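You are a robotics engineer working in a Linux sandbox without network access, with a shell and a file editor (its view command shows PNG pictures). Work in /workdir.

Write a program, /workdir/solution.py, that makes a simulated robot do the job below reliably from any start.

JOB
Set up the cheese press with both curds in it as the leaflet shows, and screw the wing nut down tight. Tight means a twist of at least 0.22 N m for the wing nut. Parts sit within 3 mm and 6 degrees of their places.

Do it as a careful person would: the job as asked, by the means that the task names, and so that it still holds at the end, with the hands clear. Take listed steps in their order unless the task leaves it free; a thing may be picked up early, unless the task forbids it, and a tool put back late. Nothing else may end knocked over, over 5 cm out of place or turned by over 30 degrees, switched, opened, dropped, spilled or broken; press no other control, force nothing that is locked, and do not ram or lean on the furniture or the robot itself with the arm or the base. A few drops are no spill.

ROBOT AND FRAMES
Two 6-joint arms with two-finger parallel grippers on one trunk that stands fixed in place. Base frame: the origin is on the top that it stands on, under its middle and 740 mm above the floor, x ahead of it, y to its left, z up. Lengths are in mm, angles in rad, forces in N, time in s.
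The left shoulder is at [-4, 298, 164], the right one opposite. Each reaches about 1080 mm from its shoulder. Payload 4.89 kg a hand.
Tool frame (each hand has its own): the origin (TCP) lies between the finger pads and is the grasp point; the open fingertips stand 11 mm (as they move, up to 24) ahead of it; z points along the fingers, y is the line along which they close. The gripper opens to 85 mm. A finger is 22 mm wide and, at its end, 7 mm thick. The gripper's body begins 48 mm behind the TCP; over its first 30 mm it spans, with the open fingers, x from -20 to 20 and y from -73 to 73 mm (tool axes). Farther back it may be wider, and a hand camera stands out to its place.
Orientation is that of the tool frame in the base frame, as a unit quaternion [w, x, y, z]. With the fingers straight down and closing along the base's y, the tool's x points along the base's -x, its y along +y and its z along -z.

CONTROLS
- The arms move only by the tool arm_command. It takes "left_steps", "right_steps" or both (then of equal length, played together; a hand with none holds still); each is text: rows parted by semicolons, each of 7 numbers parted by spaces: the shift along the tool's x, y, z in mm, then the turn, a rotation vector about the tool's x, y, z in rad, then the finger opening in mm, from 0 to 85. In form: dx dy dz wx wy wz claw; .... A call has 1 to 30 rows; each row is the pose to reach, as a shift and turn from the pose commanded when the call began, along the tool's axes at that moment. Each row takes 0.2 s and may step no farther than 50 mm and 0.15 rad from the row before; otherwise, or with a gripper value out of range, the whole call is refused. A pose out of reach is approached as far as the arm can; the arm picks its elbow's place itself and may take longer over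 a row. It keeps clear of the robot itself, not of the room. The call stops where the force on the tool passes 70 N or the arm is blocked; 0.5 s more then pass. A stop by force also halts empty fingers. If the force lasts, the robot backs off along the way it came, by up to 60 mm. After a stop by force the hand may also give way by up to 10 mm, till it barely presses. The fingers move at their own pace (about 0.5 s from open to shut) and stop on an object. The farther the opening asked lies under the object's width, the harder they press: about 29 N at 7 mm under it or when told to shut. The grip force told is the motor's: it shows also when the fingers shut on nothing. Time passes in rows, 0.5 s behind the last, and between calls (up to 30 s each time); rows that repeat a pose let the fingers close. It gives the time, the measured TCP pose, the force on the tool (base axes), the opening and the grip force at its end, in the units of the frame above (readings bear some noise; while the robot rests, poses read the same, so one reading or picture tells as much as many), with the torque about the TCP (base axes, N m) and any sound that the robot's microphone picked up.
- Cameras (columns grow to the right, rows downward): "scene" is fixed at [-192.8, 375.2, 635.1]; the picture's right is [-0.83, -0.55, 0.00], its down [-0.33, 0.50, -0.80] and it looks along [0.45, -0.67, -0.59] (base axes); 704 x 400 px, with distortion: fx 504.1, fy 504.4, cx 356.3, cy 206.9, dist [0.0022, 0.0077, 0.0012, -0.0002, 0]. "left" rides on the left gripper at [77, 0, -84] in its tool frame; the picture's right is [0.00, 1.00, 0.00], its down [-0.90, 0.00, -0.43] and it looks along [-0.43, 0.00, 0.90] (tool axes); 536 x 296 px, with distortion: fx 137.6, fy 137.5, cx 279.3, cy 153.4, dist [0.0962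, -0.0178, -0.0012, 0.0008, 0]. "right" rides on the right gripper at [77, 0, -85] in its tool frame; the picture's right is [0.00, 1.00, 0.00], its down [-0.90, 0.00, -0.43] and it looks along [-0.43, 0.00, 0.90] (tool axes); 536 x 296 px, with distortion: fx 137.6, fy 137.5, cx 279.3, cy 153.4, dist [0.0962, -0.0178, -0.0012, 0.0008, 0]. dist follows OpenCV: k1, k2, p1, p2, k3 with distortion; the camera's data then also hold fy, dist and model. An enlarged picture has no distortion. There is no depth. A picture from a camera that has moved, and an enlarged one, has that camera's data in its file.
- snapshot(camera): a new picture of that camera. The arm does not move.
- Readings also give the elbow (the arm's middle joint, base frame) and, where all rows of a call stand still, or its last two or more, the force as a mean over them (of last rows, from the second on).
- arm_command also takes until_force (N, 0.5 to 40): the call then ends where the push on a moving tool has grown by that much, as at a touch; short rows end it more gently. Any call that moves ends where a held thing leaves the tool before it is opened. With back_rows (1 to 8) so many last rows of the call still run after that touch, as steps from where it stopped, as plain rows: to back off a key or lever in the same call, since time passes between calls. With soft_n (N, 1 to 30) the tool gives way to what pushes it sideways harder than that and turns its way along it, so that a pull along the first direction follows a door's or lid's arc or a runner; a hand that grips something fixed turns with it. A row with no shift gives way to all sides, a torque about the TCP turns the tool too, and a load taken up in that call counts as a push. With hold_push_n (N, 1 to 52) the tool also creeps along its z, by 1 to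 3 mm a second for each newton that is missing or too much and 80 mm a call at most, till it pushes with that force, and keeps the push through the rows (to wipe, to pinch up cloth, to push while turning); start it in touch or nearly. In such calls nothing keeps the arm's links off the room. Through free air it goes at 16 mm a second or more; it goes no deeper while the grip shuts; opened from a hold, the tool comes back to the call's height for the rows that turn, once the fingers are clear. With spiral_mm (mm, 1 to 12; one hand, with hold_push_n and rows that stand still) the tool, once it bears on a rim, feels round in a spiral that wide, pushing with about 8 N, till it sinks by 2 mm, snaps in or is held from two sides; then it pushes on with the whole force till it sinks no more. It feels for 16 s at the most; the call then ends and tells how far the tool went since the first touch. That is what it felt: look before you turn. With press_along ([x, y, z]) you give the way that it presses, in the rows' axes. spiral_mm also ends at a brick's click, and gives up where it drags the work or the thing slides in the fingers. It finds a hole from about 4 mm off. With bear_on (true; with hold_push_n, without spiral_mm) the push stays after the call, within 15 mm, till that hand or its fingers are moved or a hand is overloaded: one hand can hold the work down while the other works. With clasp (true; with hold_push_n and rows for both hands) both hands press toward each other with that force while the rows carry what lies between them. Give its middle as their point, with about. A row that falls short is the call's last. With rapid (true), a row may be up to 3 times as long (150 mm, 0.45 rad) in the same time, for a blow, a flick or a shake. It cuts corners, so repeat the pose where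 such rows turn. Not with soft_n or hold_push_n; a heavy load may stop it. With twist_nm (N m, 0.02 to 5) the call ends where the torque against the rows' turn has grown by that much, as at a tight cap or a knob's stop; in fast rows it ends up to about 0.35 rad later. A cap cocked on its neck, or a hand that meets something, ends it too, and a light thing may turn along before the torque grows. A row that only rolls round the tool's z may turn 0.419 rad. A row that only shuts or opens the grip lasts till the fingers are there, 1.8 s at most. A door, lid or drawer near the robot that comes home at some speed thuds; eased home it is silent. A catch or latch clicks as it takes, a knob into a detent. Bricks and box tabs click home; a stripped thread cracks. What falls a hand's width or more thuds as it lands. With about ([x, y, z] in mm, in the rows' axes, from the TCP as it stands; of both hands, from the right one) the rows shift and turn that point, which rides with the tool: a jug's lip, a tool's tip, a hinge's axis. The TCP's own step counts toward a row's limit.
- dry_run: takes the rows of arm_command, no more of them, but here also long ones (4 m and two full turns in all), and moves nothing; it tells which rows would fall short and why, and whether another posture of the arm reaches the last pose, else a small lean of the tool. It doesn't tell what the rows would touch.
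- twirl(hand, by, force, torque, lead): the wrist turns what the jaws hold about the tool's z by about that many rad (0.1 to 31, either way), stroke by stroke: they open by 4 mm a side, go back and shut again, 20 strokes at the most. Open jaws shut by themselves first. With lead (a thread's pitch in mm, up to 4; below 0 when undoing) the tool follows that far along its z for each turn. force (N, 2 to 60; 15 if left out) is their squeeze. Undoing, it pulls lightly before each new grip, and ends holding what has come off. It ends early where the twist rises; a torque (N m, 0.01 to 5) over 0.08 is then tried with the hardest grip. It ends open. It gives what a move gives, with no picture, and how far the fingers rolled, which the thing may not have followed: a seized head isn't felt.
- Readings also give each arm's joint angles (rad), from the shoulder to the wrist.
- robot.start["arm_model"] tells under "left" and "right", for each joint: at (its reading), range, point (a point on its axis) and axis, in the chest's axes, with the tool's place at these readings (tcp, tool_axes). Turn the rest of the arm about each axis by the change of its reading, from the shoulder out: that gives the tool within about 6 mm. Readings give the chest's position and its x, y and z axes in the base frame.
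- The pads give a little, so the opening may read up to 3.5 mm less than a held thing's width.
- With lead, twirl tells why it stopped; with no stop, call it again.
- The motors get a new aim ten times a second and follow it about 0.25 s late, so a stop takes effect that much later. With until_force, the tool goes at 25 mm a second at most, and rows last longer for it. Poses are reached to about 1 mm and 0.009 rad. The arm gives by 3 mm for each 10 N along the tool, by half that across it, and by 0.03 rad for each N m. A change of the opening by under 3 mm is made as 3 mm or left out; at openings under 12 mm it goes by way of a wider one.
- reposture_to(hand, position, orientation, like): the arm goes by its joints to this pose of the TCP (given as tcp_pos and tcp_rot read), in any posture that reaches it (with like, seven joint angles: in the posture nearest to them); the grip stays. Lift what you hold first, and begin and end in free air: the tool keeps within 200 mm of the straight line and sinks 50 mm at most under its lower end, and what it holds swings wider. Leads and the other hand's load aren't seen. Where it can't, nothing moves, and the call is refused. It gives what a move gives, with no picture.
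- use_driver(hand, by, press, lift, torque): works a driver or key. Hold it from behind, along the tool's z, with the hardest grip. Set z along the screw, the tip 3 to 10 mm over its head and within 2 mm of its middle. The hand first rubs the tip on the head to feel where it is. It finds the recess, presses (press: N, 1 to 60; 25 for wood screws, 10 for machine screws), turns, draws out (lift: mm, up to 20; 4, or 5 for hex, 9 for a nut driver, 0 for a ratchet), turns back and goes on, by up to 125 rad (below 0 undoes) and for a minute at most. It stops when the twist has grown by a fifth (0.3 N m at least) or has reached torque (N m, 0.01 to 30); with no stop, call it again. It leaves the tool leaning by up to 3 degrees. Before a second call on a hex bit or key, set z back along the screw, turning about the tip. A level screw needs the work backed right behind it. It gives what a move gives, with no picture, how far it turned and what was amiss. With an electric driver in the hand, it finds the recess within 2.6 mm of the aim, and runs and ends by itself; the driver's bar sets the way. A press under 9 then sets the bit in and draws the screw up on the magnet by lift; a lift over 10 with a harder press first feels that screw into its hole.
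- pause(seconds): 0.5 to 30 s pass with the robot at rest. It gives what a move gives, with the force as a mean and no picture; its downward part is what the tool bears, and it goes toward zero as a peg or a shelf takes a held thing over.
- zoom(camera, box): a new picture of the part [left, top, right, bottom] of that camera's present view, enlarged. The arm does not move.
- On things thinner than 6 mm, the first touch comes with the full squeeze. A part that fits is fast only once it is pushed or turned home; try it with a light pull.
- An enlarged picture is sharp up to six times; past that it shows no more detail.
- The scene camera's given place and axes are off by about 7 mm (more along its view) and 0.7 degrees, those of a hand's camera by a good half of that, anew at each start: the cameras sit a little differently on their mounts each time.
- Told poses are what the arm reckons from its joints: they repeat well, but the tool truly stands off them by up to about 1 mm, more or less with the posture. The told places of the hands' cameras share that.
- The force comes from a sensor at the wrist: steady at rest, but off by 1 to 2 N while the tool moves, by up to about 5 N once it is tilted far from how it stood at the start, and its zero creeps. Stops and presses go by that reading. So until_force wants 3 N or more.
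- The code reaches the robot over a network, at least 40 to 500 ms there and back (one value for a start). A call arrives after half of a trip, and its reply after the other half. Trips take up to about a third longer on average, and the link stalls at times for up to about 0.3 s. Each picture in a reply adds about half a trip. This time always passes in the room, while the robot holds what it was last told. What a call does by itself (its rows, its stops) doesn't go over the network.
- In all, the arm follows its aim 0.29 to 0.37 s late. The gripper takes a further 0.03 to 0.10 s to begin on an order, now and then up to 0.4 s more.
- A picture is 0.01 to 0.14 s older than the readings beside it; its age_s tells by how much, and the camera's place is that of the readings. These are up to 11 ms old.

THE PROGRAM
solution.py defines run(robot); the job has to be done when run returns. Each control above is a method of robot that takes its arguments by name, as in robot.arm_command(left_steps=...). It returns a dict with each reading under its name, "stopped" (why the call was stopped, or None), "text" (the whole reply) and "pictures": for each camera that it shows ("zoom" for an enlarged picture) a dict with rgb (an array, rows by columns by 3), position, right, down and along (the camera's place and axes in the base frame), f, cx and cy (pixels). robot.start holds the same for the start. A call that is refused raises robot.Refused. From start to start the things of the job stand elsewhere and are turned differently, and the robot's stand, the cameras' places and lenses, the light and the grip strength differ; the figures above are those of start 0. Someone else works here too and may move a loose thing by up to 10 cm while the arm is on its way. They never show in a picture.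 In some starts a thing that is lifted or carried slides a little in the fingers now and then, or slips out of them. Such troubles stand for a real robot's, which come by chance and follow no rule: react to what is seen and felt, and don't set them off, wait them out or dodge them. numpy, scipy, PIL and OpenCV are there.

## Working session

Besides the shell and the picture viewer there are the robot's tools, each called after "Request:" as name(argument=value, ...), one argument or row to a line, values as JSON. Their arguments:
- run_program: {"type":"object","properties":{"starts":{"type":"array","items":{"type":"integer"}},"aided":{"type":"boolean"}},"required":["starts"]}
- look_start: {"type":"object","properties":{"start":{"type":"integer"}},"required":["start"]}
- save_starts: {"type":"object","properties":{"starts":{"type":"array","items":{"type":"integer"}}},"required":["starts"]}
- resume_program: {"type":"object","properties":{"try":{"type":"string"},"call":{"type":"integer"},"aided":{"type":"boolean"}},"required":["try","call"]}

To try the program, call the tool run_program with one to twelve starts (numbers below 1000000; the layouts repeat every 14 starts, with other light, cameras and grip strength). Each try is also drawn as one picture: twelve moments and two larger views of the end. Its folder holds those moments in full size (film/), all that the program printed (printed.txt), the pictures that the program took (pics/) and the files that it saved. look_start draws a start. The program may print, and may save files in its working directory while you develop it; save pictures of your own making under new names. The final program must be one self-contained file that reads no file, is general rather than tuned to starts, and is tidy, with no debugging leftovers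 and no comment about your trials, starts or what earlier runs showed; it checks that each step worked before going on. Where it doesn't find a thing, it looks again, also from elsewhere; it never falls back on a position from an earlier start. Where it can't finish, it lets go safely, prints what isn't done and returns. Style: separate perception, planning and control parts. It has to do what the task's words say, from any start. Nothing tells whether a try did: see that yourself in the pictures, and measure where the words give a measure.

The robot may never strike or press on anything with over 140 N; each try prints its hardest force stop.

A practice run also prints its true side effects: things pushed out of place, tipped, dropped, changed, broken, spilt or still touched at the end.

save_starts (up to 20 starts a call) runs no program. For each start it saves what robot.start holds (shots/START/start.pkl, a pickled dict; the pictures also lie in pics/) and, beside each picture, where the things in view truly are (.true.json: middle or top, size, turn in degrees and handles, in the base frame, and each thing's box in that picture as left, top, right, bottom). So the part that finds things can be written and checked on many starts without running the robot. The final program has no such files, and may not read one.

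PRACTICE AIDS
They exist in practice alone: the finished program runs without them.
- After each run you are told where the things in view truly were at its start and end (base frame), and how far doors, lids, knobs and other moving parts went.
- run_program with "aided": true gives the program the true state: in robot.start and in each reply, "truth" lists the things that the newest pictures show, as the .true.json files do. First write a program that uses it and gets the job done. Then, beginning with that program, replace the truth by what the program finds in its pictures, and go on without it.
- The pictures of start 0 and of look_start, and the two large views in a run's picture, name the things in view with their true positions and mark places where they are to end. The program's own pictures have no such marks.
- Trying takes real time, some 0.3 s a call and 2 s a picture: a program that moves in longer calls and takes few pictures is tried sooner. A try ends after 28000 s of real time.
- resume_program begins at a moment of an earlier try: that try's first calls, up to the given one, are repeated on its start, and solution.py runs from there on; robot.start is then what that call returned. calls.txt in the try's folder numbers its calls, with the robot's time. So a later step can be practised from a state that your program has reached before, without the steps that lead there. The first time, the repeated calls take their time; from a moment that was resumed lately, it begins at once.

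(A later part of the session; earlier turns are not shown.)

```bash
cd /workdir; cat src/s4_job.py
```

```text
# ======================================================================================
# THE JOB
# ======================================================================================

PAN_TOP = BOARD_TOP + PAN_FLOOR
CURD_TOP = PAN_TOP + MOULD_FLOOR + CURD.height
BAR_TOP = CURD_TOP + FOLLOWER_SHOULDER + BAR.height
WASHER_TOP = BAR_TOP + SPRING.height + WASHER.height
THREAD_START = ROD_TOP - 6   # the nut slips on this far before the thread takes it
SIDES = (SEAT_OFFSET, -SEAT_OFFSET)
LEAFLET = [
    Seat(PAN, 0, BOARD_TOP, ROD_TOP),
    *(Seat(MOULD, side, PAN_TOP, BOARD_TOP + 10) for side in SIDES),
    *(Seat(CURD, side, PAN_TOP + MOULD_FLOOR, PAN_TOP + MOULD.height) for side in SIDES),
    *(Seat(FOLLOWER, side, CURD_TOP, PAN_TOP + MOULD.height) for side in SIDES),
    Seat(BAR, 0, BAR_TOP - BAR.height, ROD_TOP),
    Seat(SPRING, 0, BAR_TOP, ROD_TOP),
    Seat(WASHER, 0, BAR_TOP + SPRING.height, ROD_TOP),
    Seat(NUT, 0, THREAD_START, ROD_TOP),
]
LEEWAY = {MOULD: 0.7, CURD: 0.5, FOLLOWER: 0.0}   # how far a part may go in off the middle of its guide
# How far off the middle each part still finds its hole.
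PLAY = {PAN: 1.3, MOULD: 1.5, CURD: 2.5, FOLLOWER: 1.0, BAR: 1.3, SPRING: 2.2, WASHER: 1.1, NUT: 0.9}
# Twists in N m: more than a free nut takes, what the job asks, more than the spring resists, and what is applied.
RUNNING_TWIST, TIGHT, STIFF_TWIST, AIMED_TWIST = 0.1, 0.22, 0.37, 0.48
BEARING = 12.0   # N: the push that keeps the press from turning along
ATTEMPTS = 6     # for each step

OVERHEAD = 380.0   # the hand clears all that stands on the table at this height
# Where the hand looks from: distance and bearing from the arm's foot, and its heading.
SURVEY = [(330, -60, -150), (330, -25, -120), (480, -15, -90), (580, -10, -30), (640, 0, -80), (660, 18, -20),
          (720, 42, 0), (620, 50, 0), (560, 68, 0), (480, 48, -30), (330, 70, -20), (330, 40, -50),
          (330, 10, -80), (480, 15, -30)]
SECOND_SURVEY = [(420, 0, 40), (420, 35, 100), (600, 30, 90), (640, 65, 40), (520, 80, 60), (360, 60, 30),
                 (330, 20, -20), (330, -15, -60), (420, -35, -50), (330, -80, -110)]
# How it looks at the rod's tip: heading from the outward direction, tilt, and a shift along the tool's x.
CLOSE_LOOKS = [(-140, 0, 0), (-90, 0.4, 0), (-90, -0.5, 0), (0, 0, -70), (60, 0, 0), (90, -0.4, -40)]


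def last_seat(shape):
    return [seat for seat in LEAFLET if seat.shape is shape][-1]


def seats_before(shape):
    return LEAFLET[:LEAFLET.index(last_seat(shape))]


class Missing(Trouble):
    """A part is not where it was seen before."""

    def __init__(self, part):
        super().__init__(f"the {part.shape.name} is not where it was")


class Workshop:
    """The robot at the table, with what it knows about the things on it."""

    def __init__(self, robot):
        self.robot = robot
        self.hand, self.arm, self.mount = Hand(robot, "right"), Arm(robot.start, "right"), Mount()
        self.fixtures, self.clutter = MAST, np.zeros((0, 3))
        self.press, self.props, self.loose, self.built = None, [], [], {}
        self.load, self.hold = None, None   # the held part, with its pose in the tool frame, and how it is held
        self.depth_error = 0.0
        self.overview, self.table = [], None   # the last survey's views, and the table's colour
        self.table_corners = None

    # ---- getting about and looking ----

    @property
    def parts(self):
        return [self.press, *self.built.values(), *self.props, *self.loose] if self.press else []

    @property
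    def opening(self):
        return max(self.hand.opening, self.hand.width)

    @property
    def rod_end(self):
        return Part(ROD_END, self.press.pose @ shift(z=ROD_TOP))

    def space(self, *without, ahead=(), lenience=0.0):
        """The room among the things, without some parts. The seats ahead count as amply filled."""
        low = self.clutter[:, 2] < LOW
        clouds = [part.cloud for part in self.parts if part not in without]
        clouds += [apply(self.press.pose, 1.1 * apply(seat.home(np.eye(4)), seat.shape.cloud)) for seat in ahead]
        return Space(self.arm, self.fixtures, np.vstack([self.clutter[~low], *clouds]), self.clutter[low], lenience)

    def screens(self, target):
        return [part.screen for part in self.parts if part is not target and flat_gap(part.pose, target.pose) < 200
                and not (target.shape is ROD_END and part is self.press)]

    def travel(self, *goals):
        """Go to the first of the goals to which there is a way."""
        for goal in goals:
            legs = self.space().route(self.hand.aim, goal, self.opening, self.load)
            if legs:
                return self.hand.move(*legs)
            log("no route", self.hand.aim[:3, 3], goal[:3, 3])
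        raise Trouble("there is no free way for the arm")

    def look(self, part=None, margin=8.0):
        """A view of the part, or of all that lies ahead of the fingers."""
        points = None
        if part:
            low, high = part.shape.solid.bounds
            points = apply(part.pose, list(itertools.product(*zip(low - margin, high + margin))))
        picture = self.hand.picture(points)
        screens = [(gripper(round(self.hand.width))[2], self.hand.pose)]
        centres, radii = beads(np.vstack([self.fixtures, self.arm.capsules(self.hand.joints)[:5]]))
        if self.load:
            screens.append((self.load.shape.solid, self.hand.pose @ self.load.pose))
        if part:
            eye = np.array(picture["position"])
            nearer = length(centres - eye) - radii < length(part.middle - eye)
            centres, radii = centres[nearer], radii[nearer]
        elif self.load:
            cloud = apply(self.hand.pose, self.load.cloud[::5])
            centres, radii = np.vstack([centres, cloud]), np.r_[radii, np.full(len(cloud), 8.0)]
        return View(picture, self.mount, screens, (centres, radii))

    def clear_the_view(self):
        """Raise both hands and turn the left arm out of the way."""
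        hand, arm = Hand(self.robot, "left"), Arm(self.robot.start, "left")
        for each in (self.hand, hand):
            each.move([shift(z=max(OVERHEAD - each.aim[2, 3], 0)) @ each.aim])
        hand.move(arm.sweep(hand.aim, tool_down([500, 820, OVERHEAD + 120], 0.5)))
        self.fixtures = np.vstack([MAST, arm.capsules(hand.joints) + [0, 0, 0, 0, 0, 0, ARM_BERTH]])

    def survey(self, stations):
        views = []
        for distance, bearing, heading in stations:
            position = apply(placed(self.arm.foot * [1, 1, 0], np.radians(bearing)), [distance, 0, OVERHEAD])
            station = tool_down(position, np.radians(heading))
            if self.hand.aim[2, 3] < OVERHEAD - 5:
                self.travel(station)
            else:
                self.hand.move(self.arm.sweep(self.hand.aim, station))
            views.append(self.look())
        return views

    def take_stock(self):
        """Find the press and all parts that are still to go on it, from more places if one is missing."""
        self.overview = []
        for stations, least in ((SURVEY, FOUND), (SECOND_SURVEY, 0.8 * FOUND)):
            self.overview += self.survey(stations)
            if self.table is None:
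                self.table = table_colour(self.overview)
                Scan(self.overview, self.table).calibrate()
            missing = self.sort_out(Scan(self.overview, self.table, least))
            if not missing:
                return
        if PRESS in missing:
            raise Trouble("the press base was not found")

    def sort_out(self, scan):
        """Take over what the scan shows. Returns the shapes that it doesn't show."""
        pose = scan.find_press(self.press and self.press.pose, self.built.values())
        if pose is None:
            return [PRESS]
        self.press = self.press or Part(PRESS, pose)
        self.move_press(pose @ inverse(self.press.pose))
        self.props, self.loose, self.table_corners, missing = [], [], scan.corners, []
        for shape in (SLATE, PEG_BLOCK):
            self.props += scan.find(shape, 1, self.parts)
        seats = [seat for seat in LEAFLET if seat not in self.built]
        held = collections.Counter([self.load.shape] if self.load else [])
        for shape, count in (collections.Counter(seat.shape for seat in seats) - held).items():
            next_up = shape is seats[0].shape and not self.load
            found = scan.find(shape, count, self.parts, [seats[0].home(pose)] if next_up else [])
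            self.loose += found
            missing += [shape] * (count - len(found))
        self.clutter = scan.clutter(self.parts, np.vstack([self.fixtures, self.arm.capsules(self.hand.joints)[:1]]))
        log("stock", [(p.shape.name, p.middle.round().tolist(), round(np.degrees(lean_of(p.pose)))) for p in self.parts], missing)
        return missing

    def calibrate_camera(self):
        """Look at the rod's tip from all round, and find from that and the survey how the camera sits."""
        tip, close = self.rod_end, []
        outward = np.arctan2(*(tip.middle - self.arm.foot)[1::-1])
        for heading, tilt, aside in CLOSE_LOOKS:
            tool = tool_down(tip.pose[:3, 3], outward + np.radians(heading), tilt) @ shift(aside, 0, -60)
            if np.isfinite(self.space().discomfort([tool], self.opening)):
                self.travel(tool)
                close.append(self.look(tip, 15))
                self.refit(self.rod_end, close[-1:], 2.5)
        large = [part for part in self.parts if part.shape in (PRESS, PAN, MOULD) and abs(part.pose[2, 3]) < 3]
        sightings = [(part, self.overview, on_table(part.shape)) for part in large]
        quality = calibrate(self.mount, [*sightings, (tip, close, on_table(ROD_END))])
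        log("mount", self.mount.error[:3, 3], rotation_of(self.mount.error) * 1000, quality, len(close), tip.pose[:3, 3], self.press.pose[:3, 3])

    def refit(self, part, views, reach, tilt=0.0):
        """Fit a part to the views, letting it be off by about reach mm."""
        shape, screens = part.shape, self.screens(part)
        spin = 0.2 if shape is NUT or part.tipped else reach / shape.radius * bool(shape.period)
        slack = [reach, reach, min(reach, 1.5), tilt, tilt, spin]
        pose, quality = best_fit(shape, rolls(part), views, slack, screens=screens)
        log("refit", part.shape.name, len(views), (pose - part.pose)[:3, 3], np.degrees(wrapped(yaw_of(pose) - yaw_of(part.pose))), np.degrees(lean_of(pose)), quality, show=(views, part.shape, pose, self.screens(part)))
        if quality < 0.5 and part in self.loose:
            wide, better = fit(shape, pose, views, [10, 10, *slack[2:]], screens=screens)
            if better > quality + 0.15:
                pose, quality = fit(shape, wide, views, slack, screens=screens)
        if quality < FOUND:
            raise Missing(part)
        part.pose, part.match = pose, quality
        if shape is MOULD and part in self.loose:
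            part.pose = right_way_up(part, views, screens)

    def inspect(self, part, tool, through=False, tilt=0.0, margin=8.0):
        """Measure a part from two places near the tool pose. Returns the views."""
        views = []
        for pose in vantages(self.space(), tool, self.opening, self.load, part, self.screens(part), through):
            self.travel(pose, tool)
            views.append(self.look(part, margin))
        self.refit(part, views, 2.5, tilt)
        return views

    def check_load(self, unmoved=False):
        """Measure how the held part lies between the fingers.

        A single picture misjudges the depth a little. It shows by how much while the part is still unmoved.
        """
        load, self.load = self.load, None
        view, tool = self.look(Part(load.shape, self.hand.pose @ load.pose), 10), self.hand.pose
        sight = unit(load.middle - CAMERA[:3, 3])
        expected = tool @ shift(*sight * self.depth_error * (not unmoved)) @ load.pose
        frame = tool @ shift(z=finger_reach(self.hand.width) - 6)
        sag = 0.03 if load.shape is PAN else 0.006
        shape = CURD.squeezed(self.hand.width) if load.shape is CURD else load.shape
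        pose, quality = fit(shape, expected, [view], [1.0, 0.5, 1.0, sag, 0.03, 0.006], frame)
        loose = [3.5, 0.5, 3.5, sag, 0.12, 0.006]
        slid, better = fit(shape, expected, [view], loose, frame)
        if better > quality + 0.05:
            pose, quality = slid, better
        if quality < max(0.5, 0.85 * load.match):
            view = self.look(Part(load.shape, expected), 10 + load.shape.radius * 0.7)
            changes = [np.r_[0, 0, 3, Y * angle] for angle in np.arange(-0.8, 0.9, 0.2)]
            changes += [np.r_[X * way, 0, 0, 0] for way in np.arange(-shape.radius, shape.radius, 9)]
            far, better = best_fit(shape, [nudged(expected, frame, c) for c in changes], [view], loose, frame)
            if better > quality + 0.12:
                pose, quality = far, better
        log("slid" if separation(pose, expected) > 6 else "held", (inverse(tool) @ (pose - expected))[:3, 3], np.degrees(rotation_of(inverse(expected) @ pose)), quality)
        found = Part(load.shape, inverse(tool) @ pose if quality > 0.25 else inverse(tool) @ expected)
        if unmoved and (length(found.middle - load.middle) > 7 or quality < 0.5 * load.match):
            raise Missing(load)
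        if quality < 0.45 and not self.hand.firm:
            raise Slipped(f"the {shape.name} is not between the fingers")
        if unmoved:
            self.depth_error = (found.middle - load.middle) @ sight
        self.load = Part(load.shape, shift(*-sight * self.depth_error) @ found.pose, quality)
        log("load", load.shape.name, self.load.middle - load.middle, np.degrees(rotation_of(inverse(load.pose) @ self.load.pose)), self.depth_error, quality, better, show=([view], shape, tool @ self.load.pose, []))

    def has_turned(self, grip):
        """Whether the held part no longer lies as it did when the tool's pose in its frame was grip."""
        return length(rotation_of(self.load.pose @ grip)) > 0.14

    # ---- taking and setting down ----

    def approach(self, part, seat):
        """Come up to a loose part and measure it; plan anew if it lies otherwise than thought.

        Returns the grasp, and whether it also serves to seat the part.
        """
        for leeway in (9, 15, 25):
            grasp, direct = choose_grasp(self.space(part), part, seat, self.press.pose)
            if grasp is None:
                raise Trouble(f"the hand can't get at the {part.shape.name}")
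            log("grasp", part.shape.name, grasp.hold, np.degrees(PI - lean_of(grasp.tool)), grasp.cost, direct)
            part.pose, self.hand.opening = grasp.part, grasp.hold.opening
            leaning = abs(part.pose[2, 2]) < 0.9995
            self.inspect(part, backed(part.pose @ grasp.tool, STANDOFF), True, 0.05 * leaning)
            if separation(part.pose, grasp.part) < leeway:
< truncated lines 275-360 >
...   self.set_aside()

    # ---- seating ----

    def move_press(self, change):
        for part in (self.press, *self.built.values()):
            part.pose = change @ part.pose

    def align_press(self, views):
        """Correct the base's pose by the same views in which a part on it was measured."""
        pose, _ = fit(PRESS, self.press.pose, views, [1, 1, 1, 0, 0, 0.005], screens=self.screens(self.press))
        self.press.pose = placed([*pose[:2, 3], self.press.pose[2, 3]], yaw_of(pose))

    def guide(self, seat):
        """The part that gives a seat beside the rod its place."""
        shape = PAN if seat.shape is MOULD else MOULD
        return next(part for s, part in self.built.items() if s.shape is shape and s.offset in (0, seat.offset))

    def home(self, seat):
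        """A part's place on the press, or as near to that as its guide leaves room for."""
        home = seat.home(self.press.pose)
        if not seat.offset:
            return home
        centre = apply(self.guide(seat).pose, X * seat.offset * (seat.shape is MOULD))[:2]
        stray = home[:2, 3] - centre
        x, y = centre + unit(stray) * min(length(stray), LEEWAY[seat.shape])
        return placed([x, y, seat.level], yaw_of(self.press.pose))

    def sight(self, seat, tool):
        """Measure the seat from near the tool pose."""
        if seat.offset:
            views = self.inspect(self.guide(seat), tool)
            if seat.shape is MOULD:
                self.align_press(views)
            return
        tip = self.rod_end
        self.inspect(tip, tool)
        self.move_press(shift(*(tip.pose - self.rod_end.pose)[:2, 3]))
        if seat.shape in (PAN, BAR):
            before = self.press.pose
            self.refit(self.press, [self.look(self.press)], 1.0)
            turned, self.press.pose = yaw_of(inverse(before) @ self.press.pose), before
            self.move_press(before @ turn(Z * turned) @ inverse(before))

    def line_up(self, seat):
        """Bring the held part to just above its seat. Returns the pose in which it is to go home."""
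        shape, rise, grip = seat.shape, seat.entry - seat.level, inverse(self.load.pose)
        planned, space = self.home(seat), self.space(lenience=2.5)
        if shape is NUT:
            target, _ = way_to_screw(space, [planned @ turn(Z * k * PI / 8) for k in range(16)], grip)
        else:
            _, target = way_to_set(space, shape, planned, seat.entry, self.hold, grip)
        if target is None:
            self.set_aside()
            raise Trouble(f"the hand has no room to seat the {shape.name}")
        self.sight(seat, shift(z=rise + 14) @ target @ grip)
        target = self.home(seat) @ inverse(planned) @ target
        self.travel(shift(z=rise + 12) @ target @ grip)
        self.check_load()
        if self.has_turned(grip):
            self.set_aside()
            raise Trouble(f"the {shape.name} turned in the fingers")
        return target

    def slide_down(self, goal):
        """Slide the held part down the rod to the tool pose goal, giving way to the side where it rubs.

        Returns by how much it gave way, or None if it stuck.
        """
        idle, way = self.hand.force, np.zeros(3)
        for _ in range(10):
            if not self.hand.feel(shift(*way) @ goal, 25):
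                return way
            push = (self.hand.force - idle) * [1, 1, 0]
            way = (self.hand.aim - goal)[:3, 3] * [1, 1, 0] + 0.5 * unit(push) * (length(push) > 0.6)
            log("rubs", (self.hand.pose - goal)[:3, 3], push, way)
            if length(way) > 4:
                break
            self.hand.move([shift(*way[:2], (self.hand.aim - goal)[2, 3] + 1) @ goal], step=4.0)
        return None

    def lower(self, seat, target):
        """Feel the held part down from just above its seat. Returns how far short of the target it stays."""
        shape, rise, grip = seat.shape, seat.entry - seat.level, inverse(self.load.pose)
        home = release_pose(shape, target, grip, seat.entry, self.hold.width)
        caught = rise > 10 and self.hand.feel(shift(z=rise - 7) @ target @ grip, 5)
        if not caught and rise > 25 and not seat.offset:
            way = self.slide_down(shift(z=12) @ home)
            caught, home = (True, home) if way is None else (False, shift(*way) @ home)
        if not caught:
            deepest = shift(z=0 if shape in (CURD, FOLLOWER) else -3) @ home
            for force in (3, 6) if shape in (NUT, MOULD) else (3,):   # a chamfer centres these under a firmer push
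                if (self.hand.pose - home)[2, 3] > 1:
                    self.hand.feel(deepest, 5, force)
        log("lowered", caught, (self.hand.pose - home)[:3, 3], self.hand.force)
        return (self.hand.pose - home)[2, 3]

    def put(self, seat):
        """Bring the held part home. Where it catches, feel round for the hole, then measure anew. Returns it."""
        shape, rise = seat.shape, seat.entry - seat.level
        for rings in (1, 2, 2):
            planned = self.line_up(seat)
            for aside in feelers(PLAY[shape], rings):
                target = shift(*aside) @ planned
                above = shift(z=rise + 4) @ target @ inverse(self.load.pose)
                self.hand.move([above], step=15.0)
                short = self.lower(seat, target)
                if short < (1 if shape is NUT else 3):
                    self.let_go()
                    self.loose.append(Part(shape, target))
                    return self.loose[-1]
                self.hand.move([above], step=8.0)
                if short < rise - 8:   # it was not the rim that held it up
                    break
            self.hand.move([shift(z=10) @ above], step=8.0)
            self.check_load()
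        self.set_aside()
        raise Trouble(f"the {shape.name} did not go home")

    def lookout(self, part):
        """A tool pose over a part of the press."""
        if flat_gap(self.hand.aim, part.pose) < 100 and self.hand.aim[2, 3] < ROD_TOP + 100:
            return shift(z=max(part.middle[2] + 45 - self.hand.aim[2, 3], 0)) @ self.hand.aim
        return tool_down([*part.middle[:2], ROD_TOP + 70], np.arctan2(*(part.middle - self.arm.foot)[1::-1]))

    def confirm(self, seat, part):
        """Look at a part from two sides, and count it as built in if it is home. True if it is."""
        self.inspect(part, self.lookout(part), tilt=min(1.5 / part.shape.radius, 0.04))
        home = self.home(seat)
        log("confirm", (part.middle - Part(part.shape, home).middle), is_home(part.shape, part.pose, home))
        if is_home(part.shape, part.pose, home):
            self.loose.remove(part)
            yaw = yaw_of(home) + wrapped(yaw_of(part.pose) - yaw_of(home), PI)
            self.built[seat] = Part(part.shape, placed([*part.middle[:2], seat.level], yaw))
        return seat in self.built

    def fetch(self, part, seat):
        """Take a loose part so that it can be seated, if need be by way of a better place."""
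        self.make_way(part)
        for _ in range(4):
            if self.take(part, seat):
                return
            part = self.set_aside()
        raise Trouble(f"the hand can't take the {part.shape.name} the right way")

    def fit_part(self, seat):
        """One step of the leaflet."""
        if self.load and self.load.shape is not seat.shape:
            self.set_aside()
        if not self.load:
            home = self.home(seat)
            parts = sorted((p for p in self.loose if p.shape is seat.shape), key=lambda p: flat_gap(p.pose, home))
            if not parts:
                raise Trouble(f"the {seat.shape.name} was not found")
            if flat_gap(parts[0].pose, home) < 15 and self.confirm(seat, parts[0]):
                return
            self.fetch(parts[0], seat)
        if not self.confirm(seat, self.put(seat)):
            raise Trouble(f"the {seat.shape.name} is not home")

    def nudge(self, seat, slide):
        """Grip a seat's mould where it stands, and slide it with its curd."""
        mould, curd = self.guide(seat), self.built[seat]
        standing = Part(MOULD, placed([*mould.pose[:2, 3], PAN_TOP]))
        grasp = next(ways_to_take(self.space(mould, curd, lenience=2.5), standing), None)
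        if grasp is None:
            return
        tool, self.hand.opening = grasp.part @ grasp.tool, grasp.hold.opening
        self.travel(backed(tool, STANDOFF - 10))
        if self.reach_in(tool) and self.hand.grip(grasp.hold.width):
            self.hand.play([slide @ self.hand.aim] * 3)
            mould.pose, curd.pose = slide @ mould.pose, slide @ curd.pose
        self.hand.release(min(grasp.hold.opening, grasp.hold.width + 12))
        self.hand.move([shift(z=30) @ self.hand.aim], step=10.0)

    def centre(self, seat):
        """A curd may lie against its mould's wall: shift the mould till both are well within their places."""
        mould, curd = self.guide(seat), self.built[seat]
        for nudges in range(4):
            views = self.inspect(curd, self.lookout(curd), margin=40)
            self.refit(mould, views, 1.0)
            self.align_press(views)
            strays = np.array([part.middle - seat.home(self.press.pose)[:3, 3] for part in (mould, curd)]) * [1, 1, 0]
            log("centre", seat.offset, *strays)
            if nudges == 3 or (length(strays) < [1.4, 1.9]).all():
                return
            self.nudge(seat, shift(*-0.6 * strays[0] - 0.4 * strays[1]))

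    # ---- screwing ----

    def stroke(self, nut, sweep, before):
        """Grip the nut and turn it by sweep, or until it is tight; the more it resists, the smaller the steps.

        before is the most twist that it has taken so far. Returns the most that it has taken now, and
        whether that is enough: either the aimed twist, or a stiff one over so long a way that the press may be turning.
        """
        hand, start, angle, sink, stiff_way = self.hand, self.hand.aim, 0.0, 0.0, 0.0
        idle_twist, idle_push = hand.torque[2], hand.force[2]
        if not hand.grip(HOLDS[NUT][0].width):
            log("regrip failed", hand.width, hand.squeeze)
            hand.release(WING_ROOM)
            raise Missing(nut)
        if before < RUNNING_TWIST:
            rows = [screwed(start, nut.pose, a) for a in np.arange(PI / 24, sweep + 0.01, PI / 24)]
            hand.play([*rows, rows[-1]], twist_nm=RUNNING_TWIST)
            angle = length(rotation_of(inverse(start) @ hand.aim))
        most = max(before, hand.torque[2] - idle_twist)
        log("stroke", np.degrees(sweep), np.degrees(angle), most, hand.pose[2, 3], hand.force, hand.width, truth=("press base", "wing nut"))
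        while angle < sweep - 0.02 and most < AIMED_TWIST and stiff_way < 0.35:
            step = 0.02 if most > 0.33 else 0.04
            angle += step
            if most > TIGHT:
                sink = np.clip(sink + np.clip(0.15 * (BEARING + idle_push - hand.force[2]), -1.2, 1.2), 0, 6)
            hand.play([shift(z=-sink) @ screwed(start, nut.pose, angle)] * 2)
            twist = hand.torque[2] - idle_twist
            most, stiff_way = max(most, twist), stiff_way + step * (twist > STIFF_TWIST)
            log("step", np.degrees(angle), twist, sink, hand.pose[2, 3], hand.force, hand.width, truth=("press base", "wing nut"))
        if most > TIGHT:
            hand.play([screwed(start, nut.pose, angle - 0.05)] * 2)
        hand.release(WING_ROOM)
        nut.pose = screwed(nut.pose, nut.pose, angle)
        return most, most >= AIMED_TWIST or stiff_way >= 0.35

    def plan_stroke(self, nut):
        """The tool pose at which the next stroke begins, and how far it can turn."""
        grip = HOLDS[NUT][0].tool(0)
        pose, sweep = way_to_screw(self.space(nut, lenience=2.5), NUT.guises(nut.pose), grip)
        if pose is None:
            raise Trouble("the hand has no room to turn the wing nut")
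        return pose @ grip, sweep

    def tighten(self):
        """Screw the nut down, stroke by stroke, until it bears on the washer and takes the twist."""
        nut, self.hand.opening = self.built[LEAFLET[-1]], WING_ROOM
        self.inspect(nut, backed(self.plan_stroke(nut)[0], STANDOFF), True)
        tool, sweep = self.plan_stroke(nut)
        self.travel(backed(tool, STANDOFF))
        if not self.reach_in(tool):
            raise Missing(nut)
        twist = RUNNING_TWIST if nut.pose[2, 3] < WASHER_TOP + 2 else 0.0
        for _ in range(40):
            twist, tight = self.stroke(nut, sweep, twist if nut.pose[2, 3] < WASHER_TOP + 3 else 0.0)
            if tight:
                break
            self.refit(nut, [self.look(nut)], 0.4)
            tool, sweep = self.plan_stroke(nut)
            self.hand.move(self.arm.sweep(self.hand.aim, tool))
        self.hand.move([shift(z=40) @ self.hand.aim], step=10.0)
        self.inspect(nut, self.lookout(nut))
        log("tight", twist, nut.pose[:3, 3])
        if not tight or nut.pose[2, 3] > WASHER_TOP + 1.5:
            raise Trouble("the wing nut is not down tight")

    # ---- getting over troubles ----

    def recover(self):
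        """Get clear, see what the hand holds, and look over the table again."""
        if not self.hand.holding:
            self.load = None
        if self.hand.aim[2, 3] < OVERHEAD - 30:
            self.hand.move([shift(z=25) @ self.hand.aim], step=8.0)
        self.take_stock()

    def persist(self, step, *arguments):
        """Do a step; when it goes wrong, look at how things stand now and try again."""
        for attempt in range(ATTEMPTS):
            try:
                if attempt or not self.press:
                    self.recover()
                return step(*arguments)
            except Trouble as trouble:
                print(f"Trouble: {trouble}.")
                log("trouble")
        raise Trouble("too many attempts went wrong")

    def stand_down(self):
        """Put down what is held and raise the hand."""
        with contextlib.suppress(Trouble):
            if self.load and self.hand.holding:
                self.set_aside()
        with contextlib.suppress(Trouble):
            self.hand.move([shift(z=max(ROD_TOP + 130 - self.hand.aim[2, 3], 0)) @ self.hand.aim], step=20.0)


def run(robot):
    workshop = Workshop(robot)
    try:
        workshop.clear_the_view()
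        workshop.persist(workshop.calibrate_camera)
        for seat in LEAFLET:
            workshop.persist(workshop.fit_part, seat)
            if seat.shape is CURD:
                workshop.persist(workshop.centre, seat)
            log("built", seat.shape.name)
        workshop.persist(workshop.tighten)
        print("The press is set up and the wing nut is tight.")
    except (Trouble, robot.Refused) as trouble:
        left = [f"putting the {seat.shape.name} on" for seat in LEAFLET if seat not in workshop.built]
        print(f"Stopped: {trouble}. Not done: {', '.join([*left, 'tightening the wing nut'])}.")
    workshop.stand_down()
```

```bash
cd /workdir; sed -n 270,365p src/s4_job.py; cat src/s3_control.py
```

```text
            log("grasp", part.shape.name, grasp.hold, np.degrees(PI - lean_of(grasp.tool)), grasp.cost, direct)
            part.pose, self.hand.opening = grasp.part, grasp.hold.opening
            leaning = abs(part.pose[2, 2]) < 0.9995
            self.inspect(part, backed(part.pose @ grasp.tool, STANDOFF), True, 0.05 * leaning)
            if separation(part.pose, grasp.part) < leeway:
                return grasp, direct
        raise Missing(part)

    def take(self, part, seat):
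        """Pick a loose part up. Returns whether it can be seated as it is held."""
        grasp, direct = self.approach(part, seat)
        tool = above_table(part) @ grasp.tool
        self.hand.move([backed(tool, STANDOFF - 10)], step=15.0)
        try:
            self.pick_up(part, grasp.hold, tool)
        except Trouble:
            log("no grip", (self.hand.pose - tool)[:3, 3], self.hand.width, self.hand.squeeze)
            self.load = None
            self.hand.release(grasp.hold.opening)
            self.hand.move([backed(self.hand.aim, STANDOFF)])
            raise
        self.loose.remove(part)
        return direct

    def reach_in(self, tool):
        """Feel the open fingers on to the tool pose. True if nothing was in their way."""
        return not self.hand.feel(tool, 20) or separation(self.hand.pose, tool) < 2.5

    def skim(self, tool, hold):
        """Touch the table with the open fingers, and rise so that they just clear it as they close."""
        swing = (finger_reach(hold.width) - finger_reach(hold.opening)) * -tool[2, 2]
        if not (self.reach_in(shift(z=3) @ tool) and self.hand.feel(shift(z=-8) @ tool, 4, 3)):
            return False
        height = (self.hand.pose - tool)[2, 3] + swing + 0.7
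        log("skim", height, self.hand.force)
        self.hand.move([shift(z=height) @ tool], step=4.0)
        return abs(height) < 4

    def pick_up(self, part, hold, tool):
        """Close the fingers on a part at the tool pose, lift it a little and see that it came along."""
        low = apply(tool, gripper(round(hold.width))[0].corners)[:, 2].min() < 2.2
        close = self.hand.cradle if part.shape is CURD else self.hand.grip
        if not ((self.skim(tool, hold) if low else self.reach_in(tool)) and close(hold.width)):
            raise Missing(part)
        self.load, self.hold = replace(part, pose=inverse(self.hand.pose) @ part.pose), hold
        self.check_load(unmoved=True)
        self.hand.move([shift(z=16) @ tool], step=8.0)
        self.check_load()
        if apply(self.hand.pose, self.load.middle)[2] < part.middle[2] + 6:
            raise Slipped(f"the {part.shape.name} did not come along")

    def let_go(self):
        """Open the fingers and draw back."""
        shape, self.load = self.load.shape, None
        if shape is CURD:   # it slides straight down between fingers that only just open
            for opening in self.hand.opening + np.array([3.2, 6.4]):
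                self.hand.release(opening)
        self.hand.release(min(self.hold.opening, self.hold.width + 12))
        self.hand.move([shift(z=30) @ self.hand.aim], step=10.0)

    def set_aside(self):
        """Put the held part on the table. Returns it."""
        shape, space = self.load.shape, self.space(ahead=seats_before(self.load.shape))
        for _ in range(3):
            grip, held = inverse(self.load.pose), Part(shape, self.hand.pose @ self.load.pose)
            spot = free_spot(space, held, self.hold, grip, self.press.pose, self.table_corners)
            if spot is None:
                raise Trouble(f"there is no room to set the {shape.name} down")
            log("aside", spot[:3, 3], np.degrees(lean_of(spot)))
            self.travel(shift(z=10) @ spot @ grip)
            self.check_load()
            if not self.has_turned(grip):
                break
        gap = Part(shape, self.hand.aim @ self.load.pose).underside
        self.hand.move([shift(z=min(8 - gap, 0)) @ self.hand.aim], step=15.0)
        self.hand.feel(shift(z=-11) @ self.hand.aim, 6, 3)
        self.loose.append(settled(shape, self.hand.pose @ self.load.pose))
        self.let_go()
        return self.loose[-1]

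    def make_way(self, wanted):
        """Stand aside each part that keeps the hand from the wanted one, or that the growing press would shut in."""
        for part in [part for part in self.loose if part is not wanted]:
            hinders = (flat_gap(part.pose, wanted.pose) < 200 and not can_take(self.space(wanted), wanted)
                       and can_take(self.space(wanted, part), wanted))
            shut_in = (flat_gap(part.pose, self.press.pose) < 220
                       and not can_take(self.space(part, ahead=seats_before(part.shape)), part))
            if (hinders or shut_in) and can_take(self.space(part), part):
                log("aside", part.shape.name, hinders, shut_in)
                self.take(part, last_seat(part.shape))
                self.set_aside()

    # ---- seating ----

    def move_press(self, change):
        for part in (self.press, *self.built.values()):


# ======================================================================================
# CONTROL
# ======================================================================================

class Trouble(Exception):
    """A step did not go as it should; it may be tried again."""


class Slipped(Trouble):
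    """The held part left the fingers."""


def separation(pose, other):
    """How far two poses are apart, a turn counted at 150 mm from its axis."""
    return np.hypot(length((pose - other)[:3, 3]), 150 * length(rotation_of(inverse(pose) @ other)))


def nearest_on(path, pose):
    """The stretch of the path that passes nearest to the pose, and the nearest pose on it."""
    candidates = []
    for a, b in zip(path, path[1:]):
        row, reached = (np.r_[step[:3, 3], 150 * rotation_of(step)] for step in (inverse(a) @ b, inverse(a) @ pose))
        candidates.append(between(a, b, np.clip(row @ reached / (row @ row + 1e-9), 0, 1)))
    return min(enumerate(candidates), key=lambda candidate: separation(candidate[1], pose))


def paced(start, leg, step):
    """Poses along the leg, at most step mm apart, that begin and end gently."""
    path = [start, *leg]
    sizes = [max(length(b[:3, 3] - a[:3, 3]) / step, length(rotation_of(inverse(a) @ b)) / 0.13, 1e-6)
             for a, b in zip(path, path[1:])]
    marks = np.r_[0, np.cumsum(sizes)]
    if marks[-1] < 0.005:
        return []
    strides = np.r_[0.5, np.ones(int(np.ceil(marks[-1])) - 1), 0.5] if step > 5 else np.ones(int(np.ceil(marks[-1])))
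    poses = []
    for mark in np.cumsum(strides) / strides.sum() * marks[-1]:
        k = min(np.searchsorted(marks, mark), len(sizes))
        poses.append(between(path[k - 1], path[k], (mark - marks[k - 1]) / sizes[k - 1]))
    return poses


class Hand:
    """One of the robot's hands. Rows count from its commanded pose, so it keeps track of that as aim."""

    def __init__(self, robot, side):
        self.robot, self.side = robot, side
        self.lens = robot.start["pictures"][side]
        self.note(robot.start)
        self.aim, self.agreed = self.pose, 20
        self.opening = min(self.width, OPEN)
        self.holding = self.firm = False
        self.camera = inverse(self.pose) @ camera_pose(self.lens)

    def note(self, reply):
        def reading(name):
            return np.array(reply[f"{self.side}_{name}"], float)

        w, x, y, z = reading("tcp_rot")
        self.pose = shift(*reading("tcp_pos")) @ turn(Rotation.from_quat([x, y, z, w]).as_rotvec())
        self.joints = reading("joint angles")[[0, 1, 3, 4, 5, 6]]
        self.width, self.squeeze = float(reading("grip_width")), float(reading("grip_force"))
        self.force, self.torque = reading("force"), reading("wrist_torque")

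    def rows(self, poses):
        steps = [inverse(self.aim) @ pose for pose in poses]
        text = ";".join(" ".join(f"{v:.5f}" for v in (*s[:3, 3], *rotation_of(s), self.opening)) for s in steps)
        return {f"{self.side}_steps": text}

    def play(self, poses, **options):
        """Run through the poses, a row each. Returns why the robot stopped early, or None."""
        while poses:
            swept = np.cumsum([length(rotation_of(inverse(a) @ b)) for a, b in zip([self.aim, *poses], poses)])
            count = int(np.clip((swept < PI + 0.003).sum(), 1, 30))
            start, rows, poses = self.aim, poses[:count], poses[count:]
            reply = self.robot.arm_command(**self.rows(rows), **options)
            self.note(reply)
            stop = reply["stopped"]
            row, self.aim = nearest_on([start, *rows], self.pose) if stop else (count, rows[-1])
            give = 0.6 * length(self.force)
            if "now the measured" in (stop or "") or separation(self.aim, self.pose) > 6 + give:
                self.aim, self.agreed, stop = self.pose, 1, stop or "the arm fell short"
            if self.holding and self.firm and (self.squeeze < 0.7 or self.width < 1.2):
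                self.holding = False
                raise Slipped("the part slipped out of the fingers")
            if stop and "left the tool" in stop:   # a light grip sets this off too; a picture will tell
                rest = [*rows[row:], *poses]
                poses = [*paced(self.aim, rest[:1], 20.0), *rest[1:]]
            elif stop:
                return stop
        return None

    def move(self, *legs, step=40.0):
        """Move through free air along the legs and come to rest. If the arm is held up, it goes back a little."""
        path = [self.aim]
        for leg in legs:
            path += paced(path[-1], leg, step)
        if len(path) == 1:
            return
        stop = self.play([*path[1:], path[-1], path[-1]])
        if stop:
            row, _ = nearest_on(path, self.pose)
            self.play(paced(self.aim, path[row::-1][:3], 15.0))
            raise Trouble(f"the arm did not get through ({stop})")
        self.agreed += 1
        position = self.aim[:3, 3] + (self.pose - self.aim)[:3, 3] * max(1 / self.agreed, 0.2)
        self.aim = between(self.aim, self.pose, 1 / self.agreed)
        self.aim[:3, 3] = position

    def feel(self, goal, speed, force=4.0):
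        """Go toward the goal at that speed (mm/s) until something is touched. True if it was."""
        return bool(self.play([*paced(self.aim, [goal], speed * 0.2), goal], until_force=force))

    def set_fingers(self, opening):
        self.opening = float(np.clip(opening, 0, OPEN))
        self.play([self.aim, self.aim])

    def grip(self, width):
        """Close on a thing of that width. True if it is held."""
        self.set_fingers(width - 8)
        self.holding = self.firm = max(width - 3.6, 1.4) < self.width < width + 2.5 and self.squeeze > 8
        return self.holding

    def cradle(self, width):
        """Close on a soft thing just enough to carry it, well short of a dent. True if that was done.

        So light a grip hardly shows in the readings; only a picture tells whether it holds.
        """
        for _ in range(4):
            self.set_fingers(width - 5.3)
            if self.width < width - 3.7:
                self.holding, self.firm = True, False
                break
            self.set_fingers(width + 2)
        return self.holding

    def release(self, opening):
        self.holding = False
        self.set_fingers(opening)

    def picture(self, points=None):
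        """An enlarged picture that shows these points; without them, all that lies clear of the fingers."""
        height, width = self.lens["rgb"].shape[:2]
        centre = np.array([self.lens["cx"], self.lens["cy"]])
        if points is None:
            box = [centre[0] - 0.27 * width, 0, centre[0] + 0.27 * width, 0.54 * height]
        else:
            local = apply(inverse(self.pose @ self.camera), points)
            flat = (local[:, :2] / np.maximum(local[:, 2:], 10)).clip(-1.8, 1.8)
            square = (flat ** 2).sum(axis=1, keepdims=True).clip(0, 3.5)
            k1, k2 = self.lens["dist"][:2]
            pixels = centre + self.lens["f"] * flat * (1 + k1 * square + k2 * square ** 2)
            low, high = pixels.min(axis=0), pixels.max(axis=0)
            size = np.array([width, height])
            half = size / 2 * np.clip(((high - low + 12) / size).max(), 1 / 6, 1)
            middle = np.clip((low + high) / 2, half, size - half)
            box = [*(middle - half), *(middle + half)]
        picture = self.robot.zoom(camera=self.side, box=[int(round(v)) for v in box])["pictures"]["zoom"]
        self.pose = camera_pose(picture) @ inverse(self.camera)
        return picture
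```

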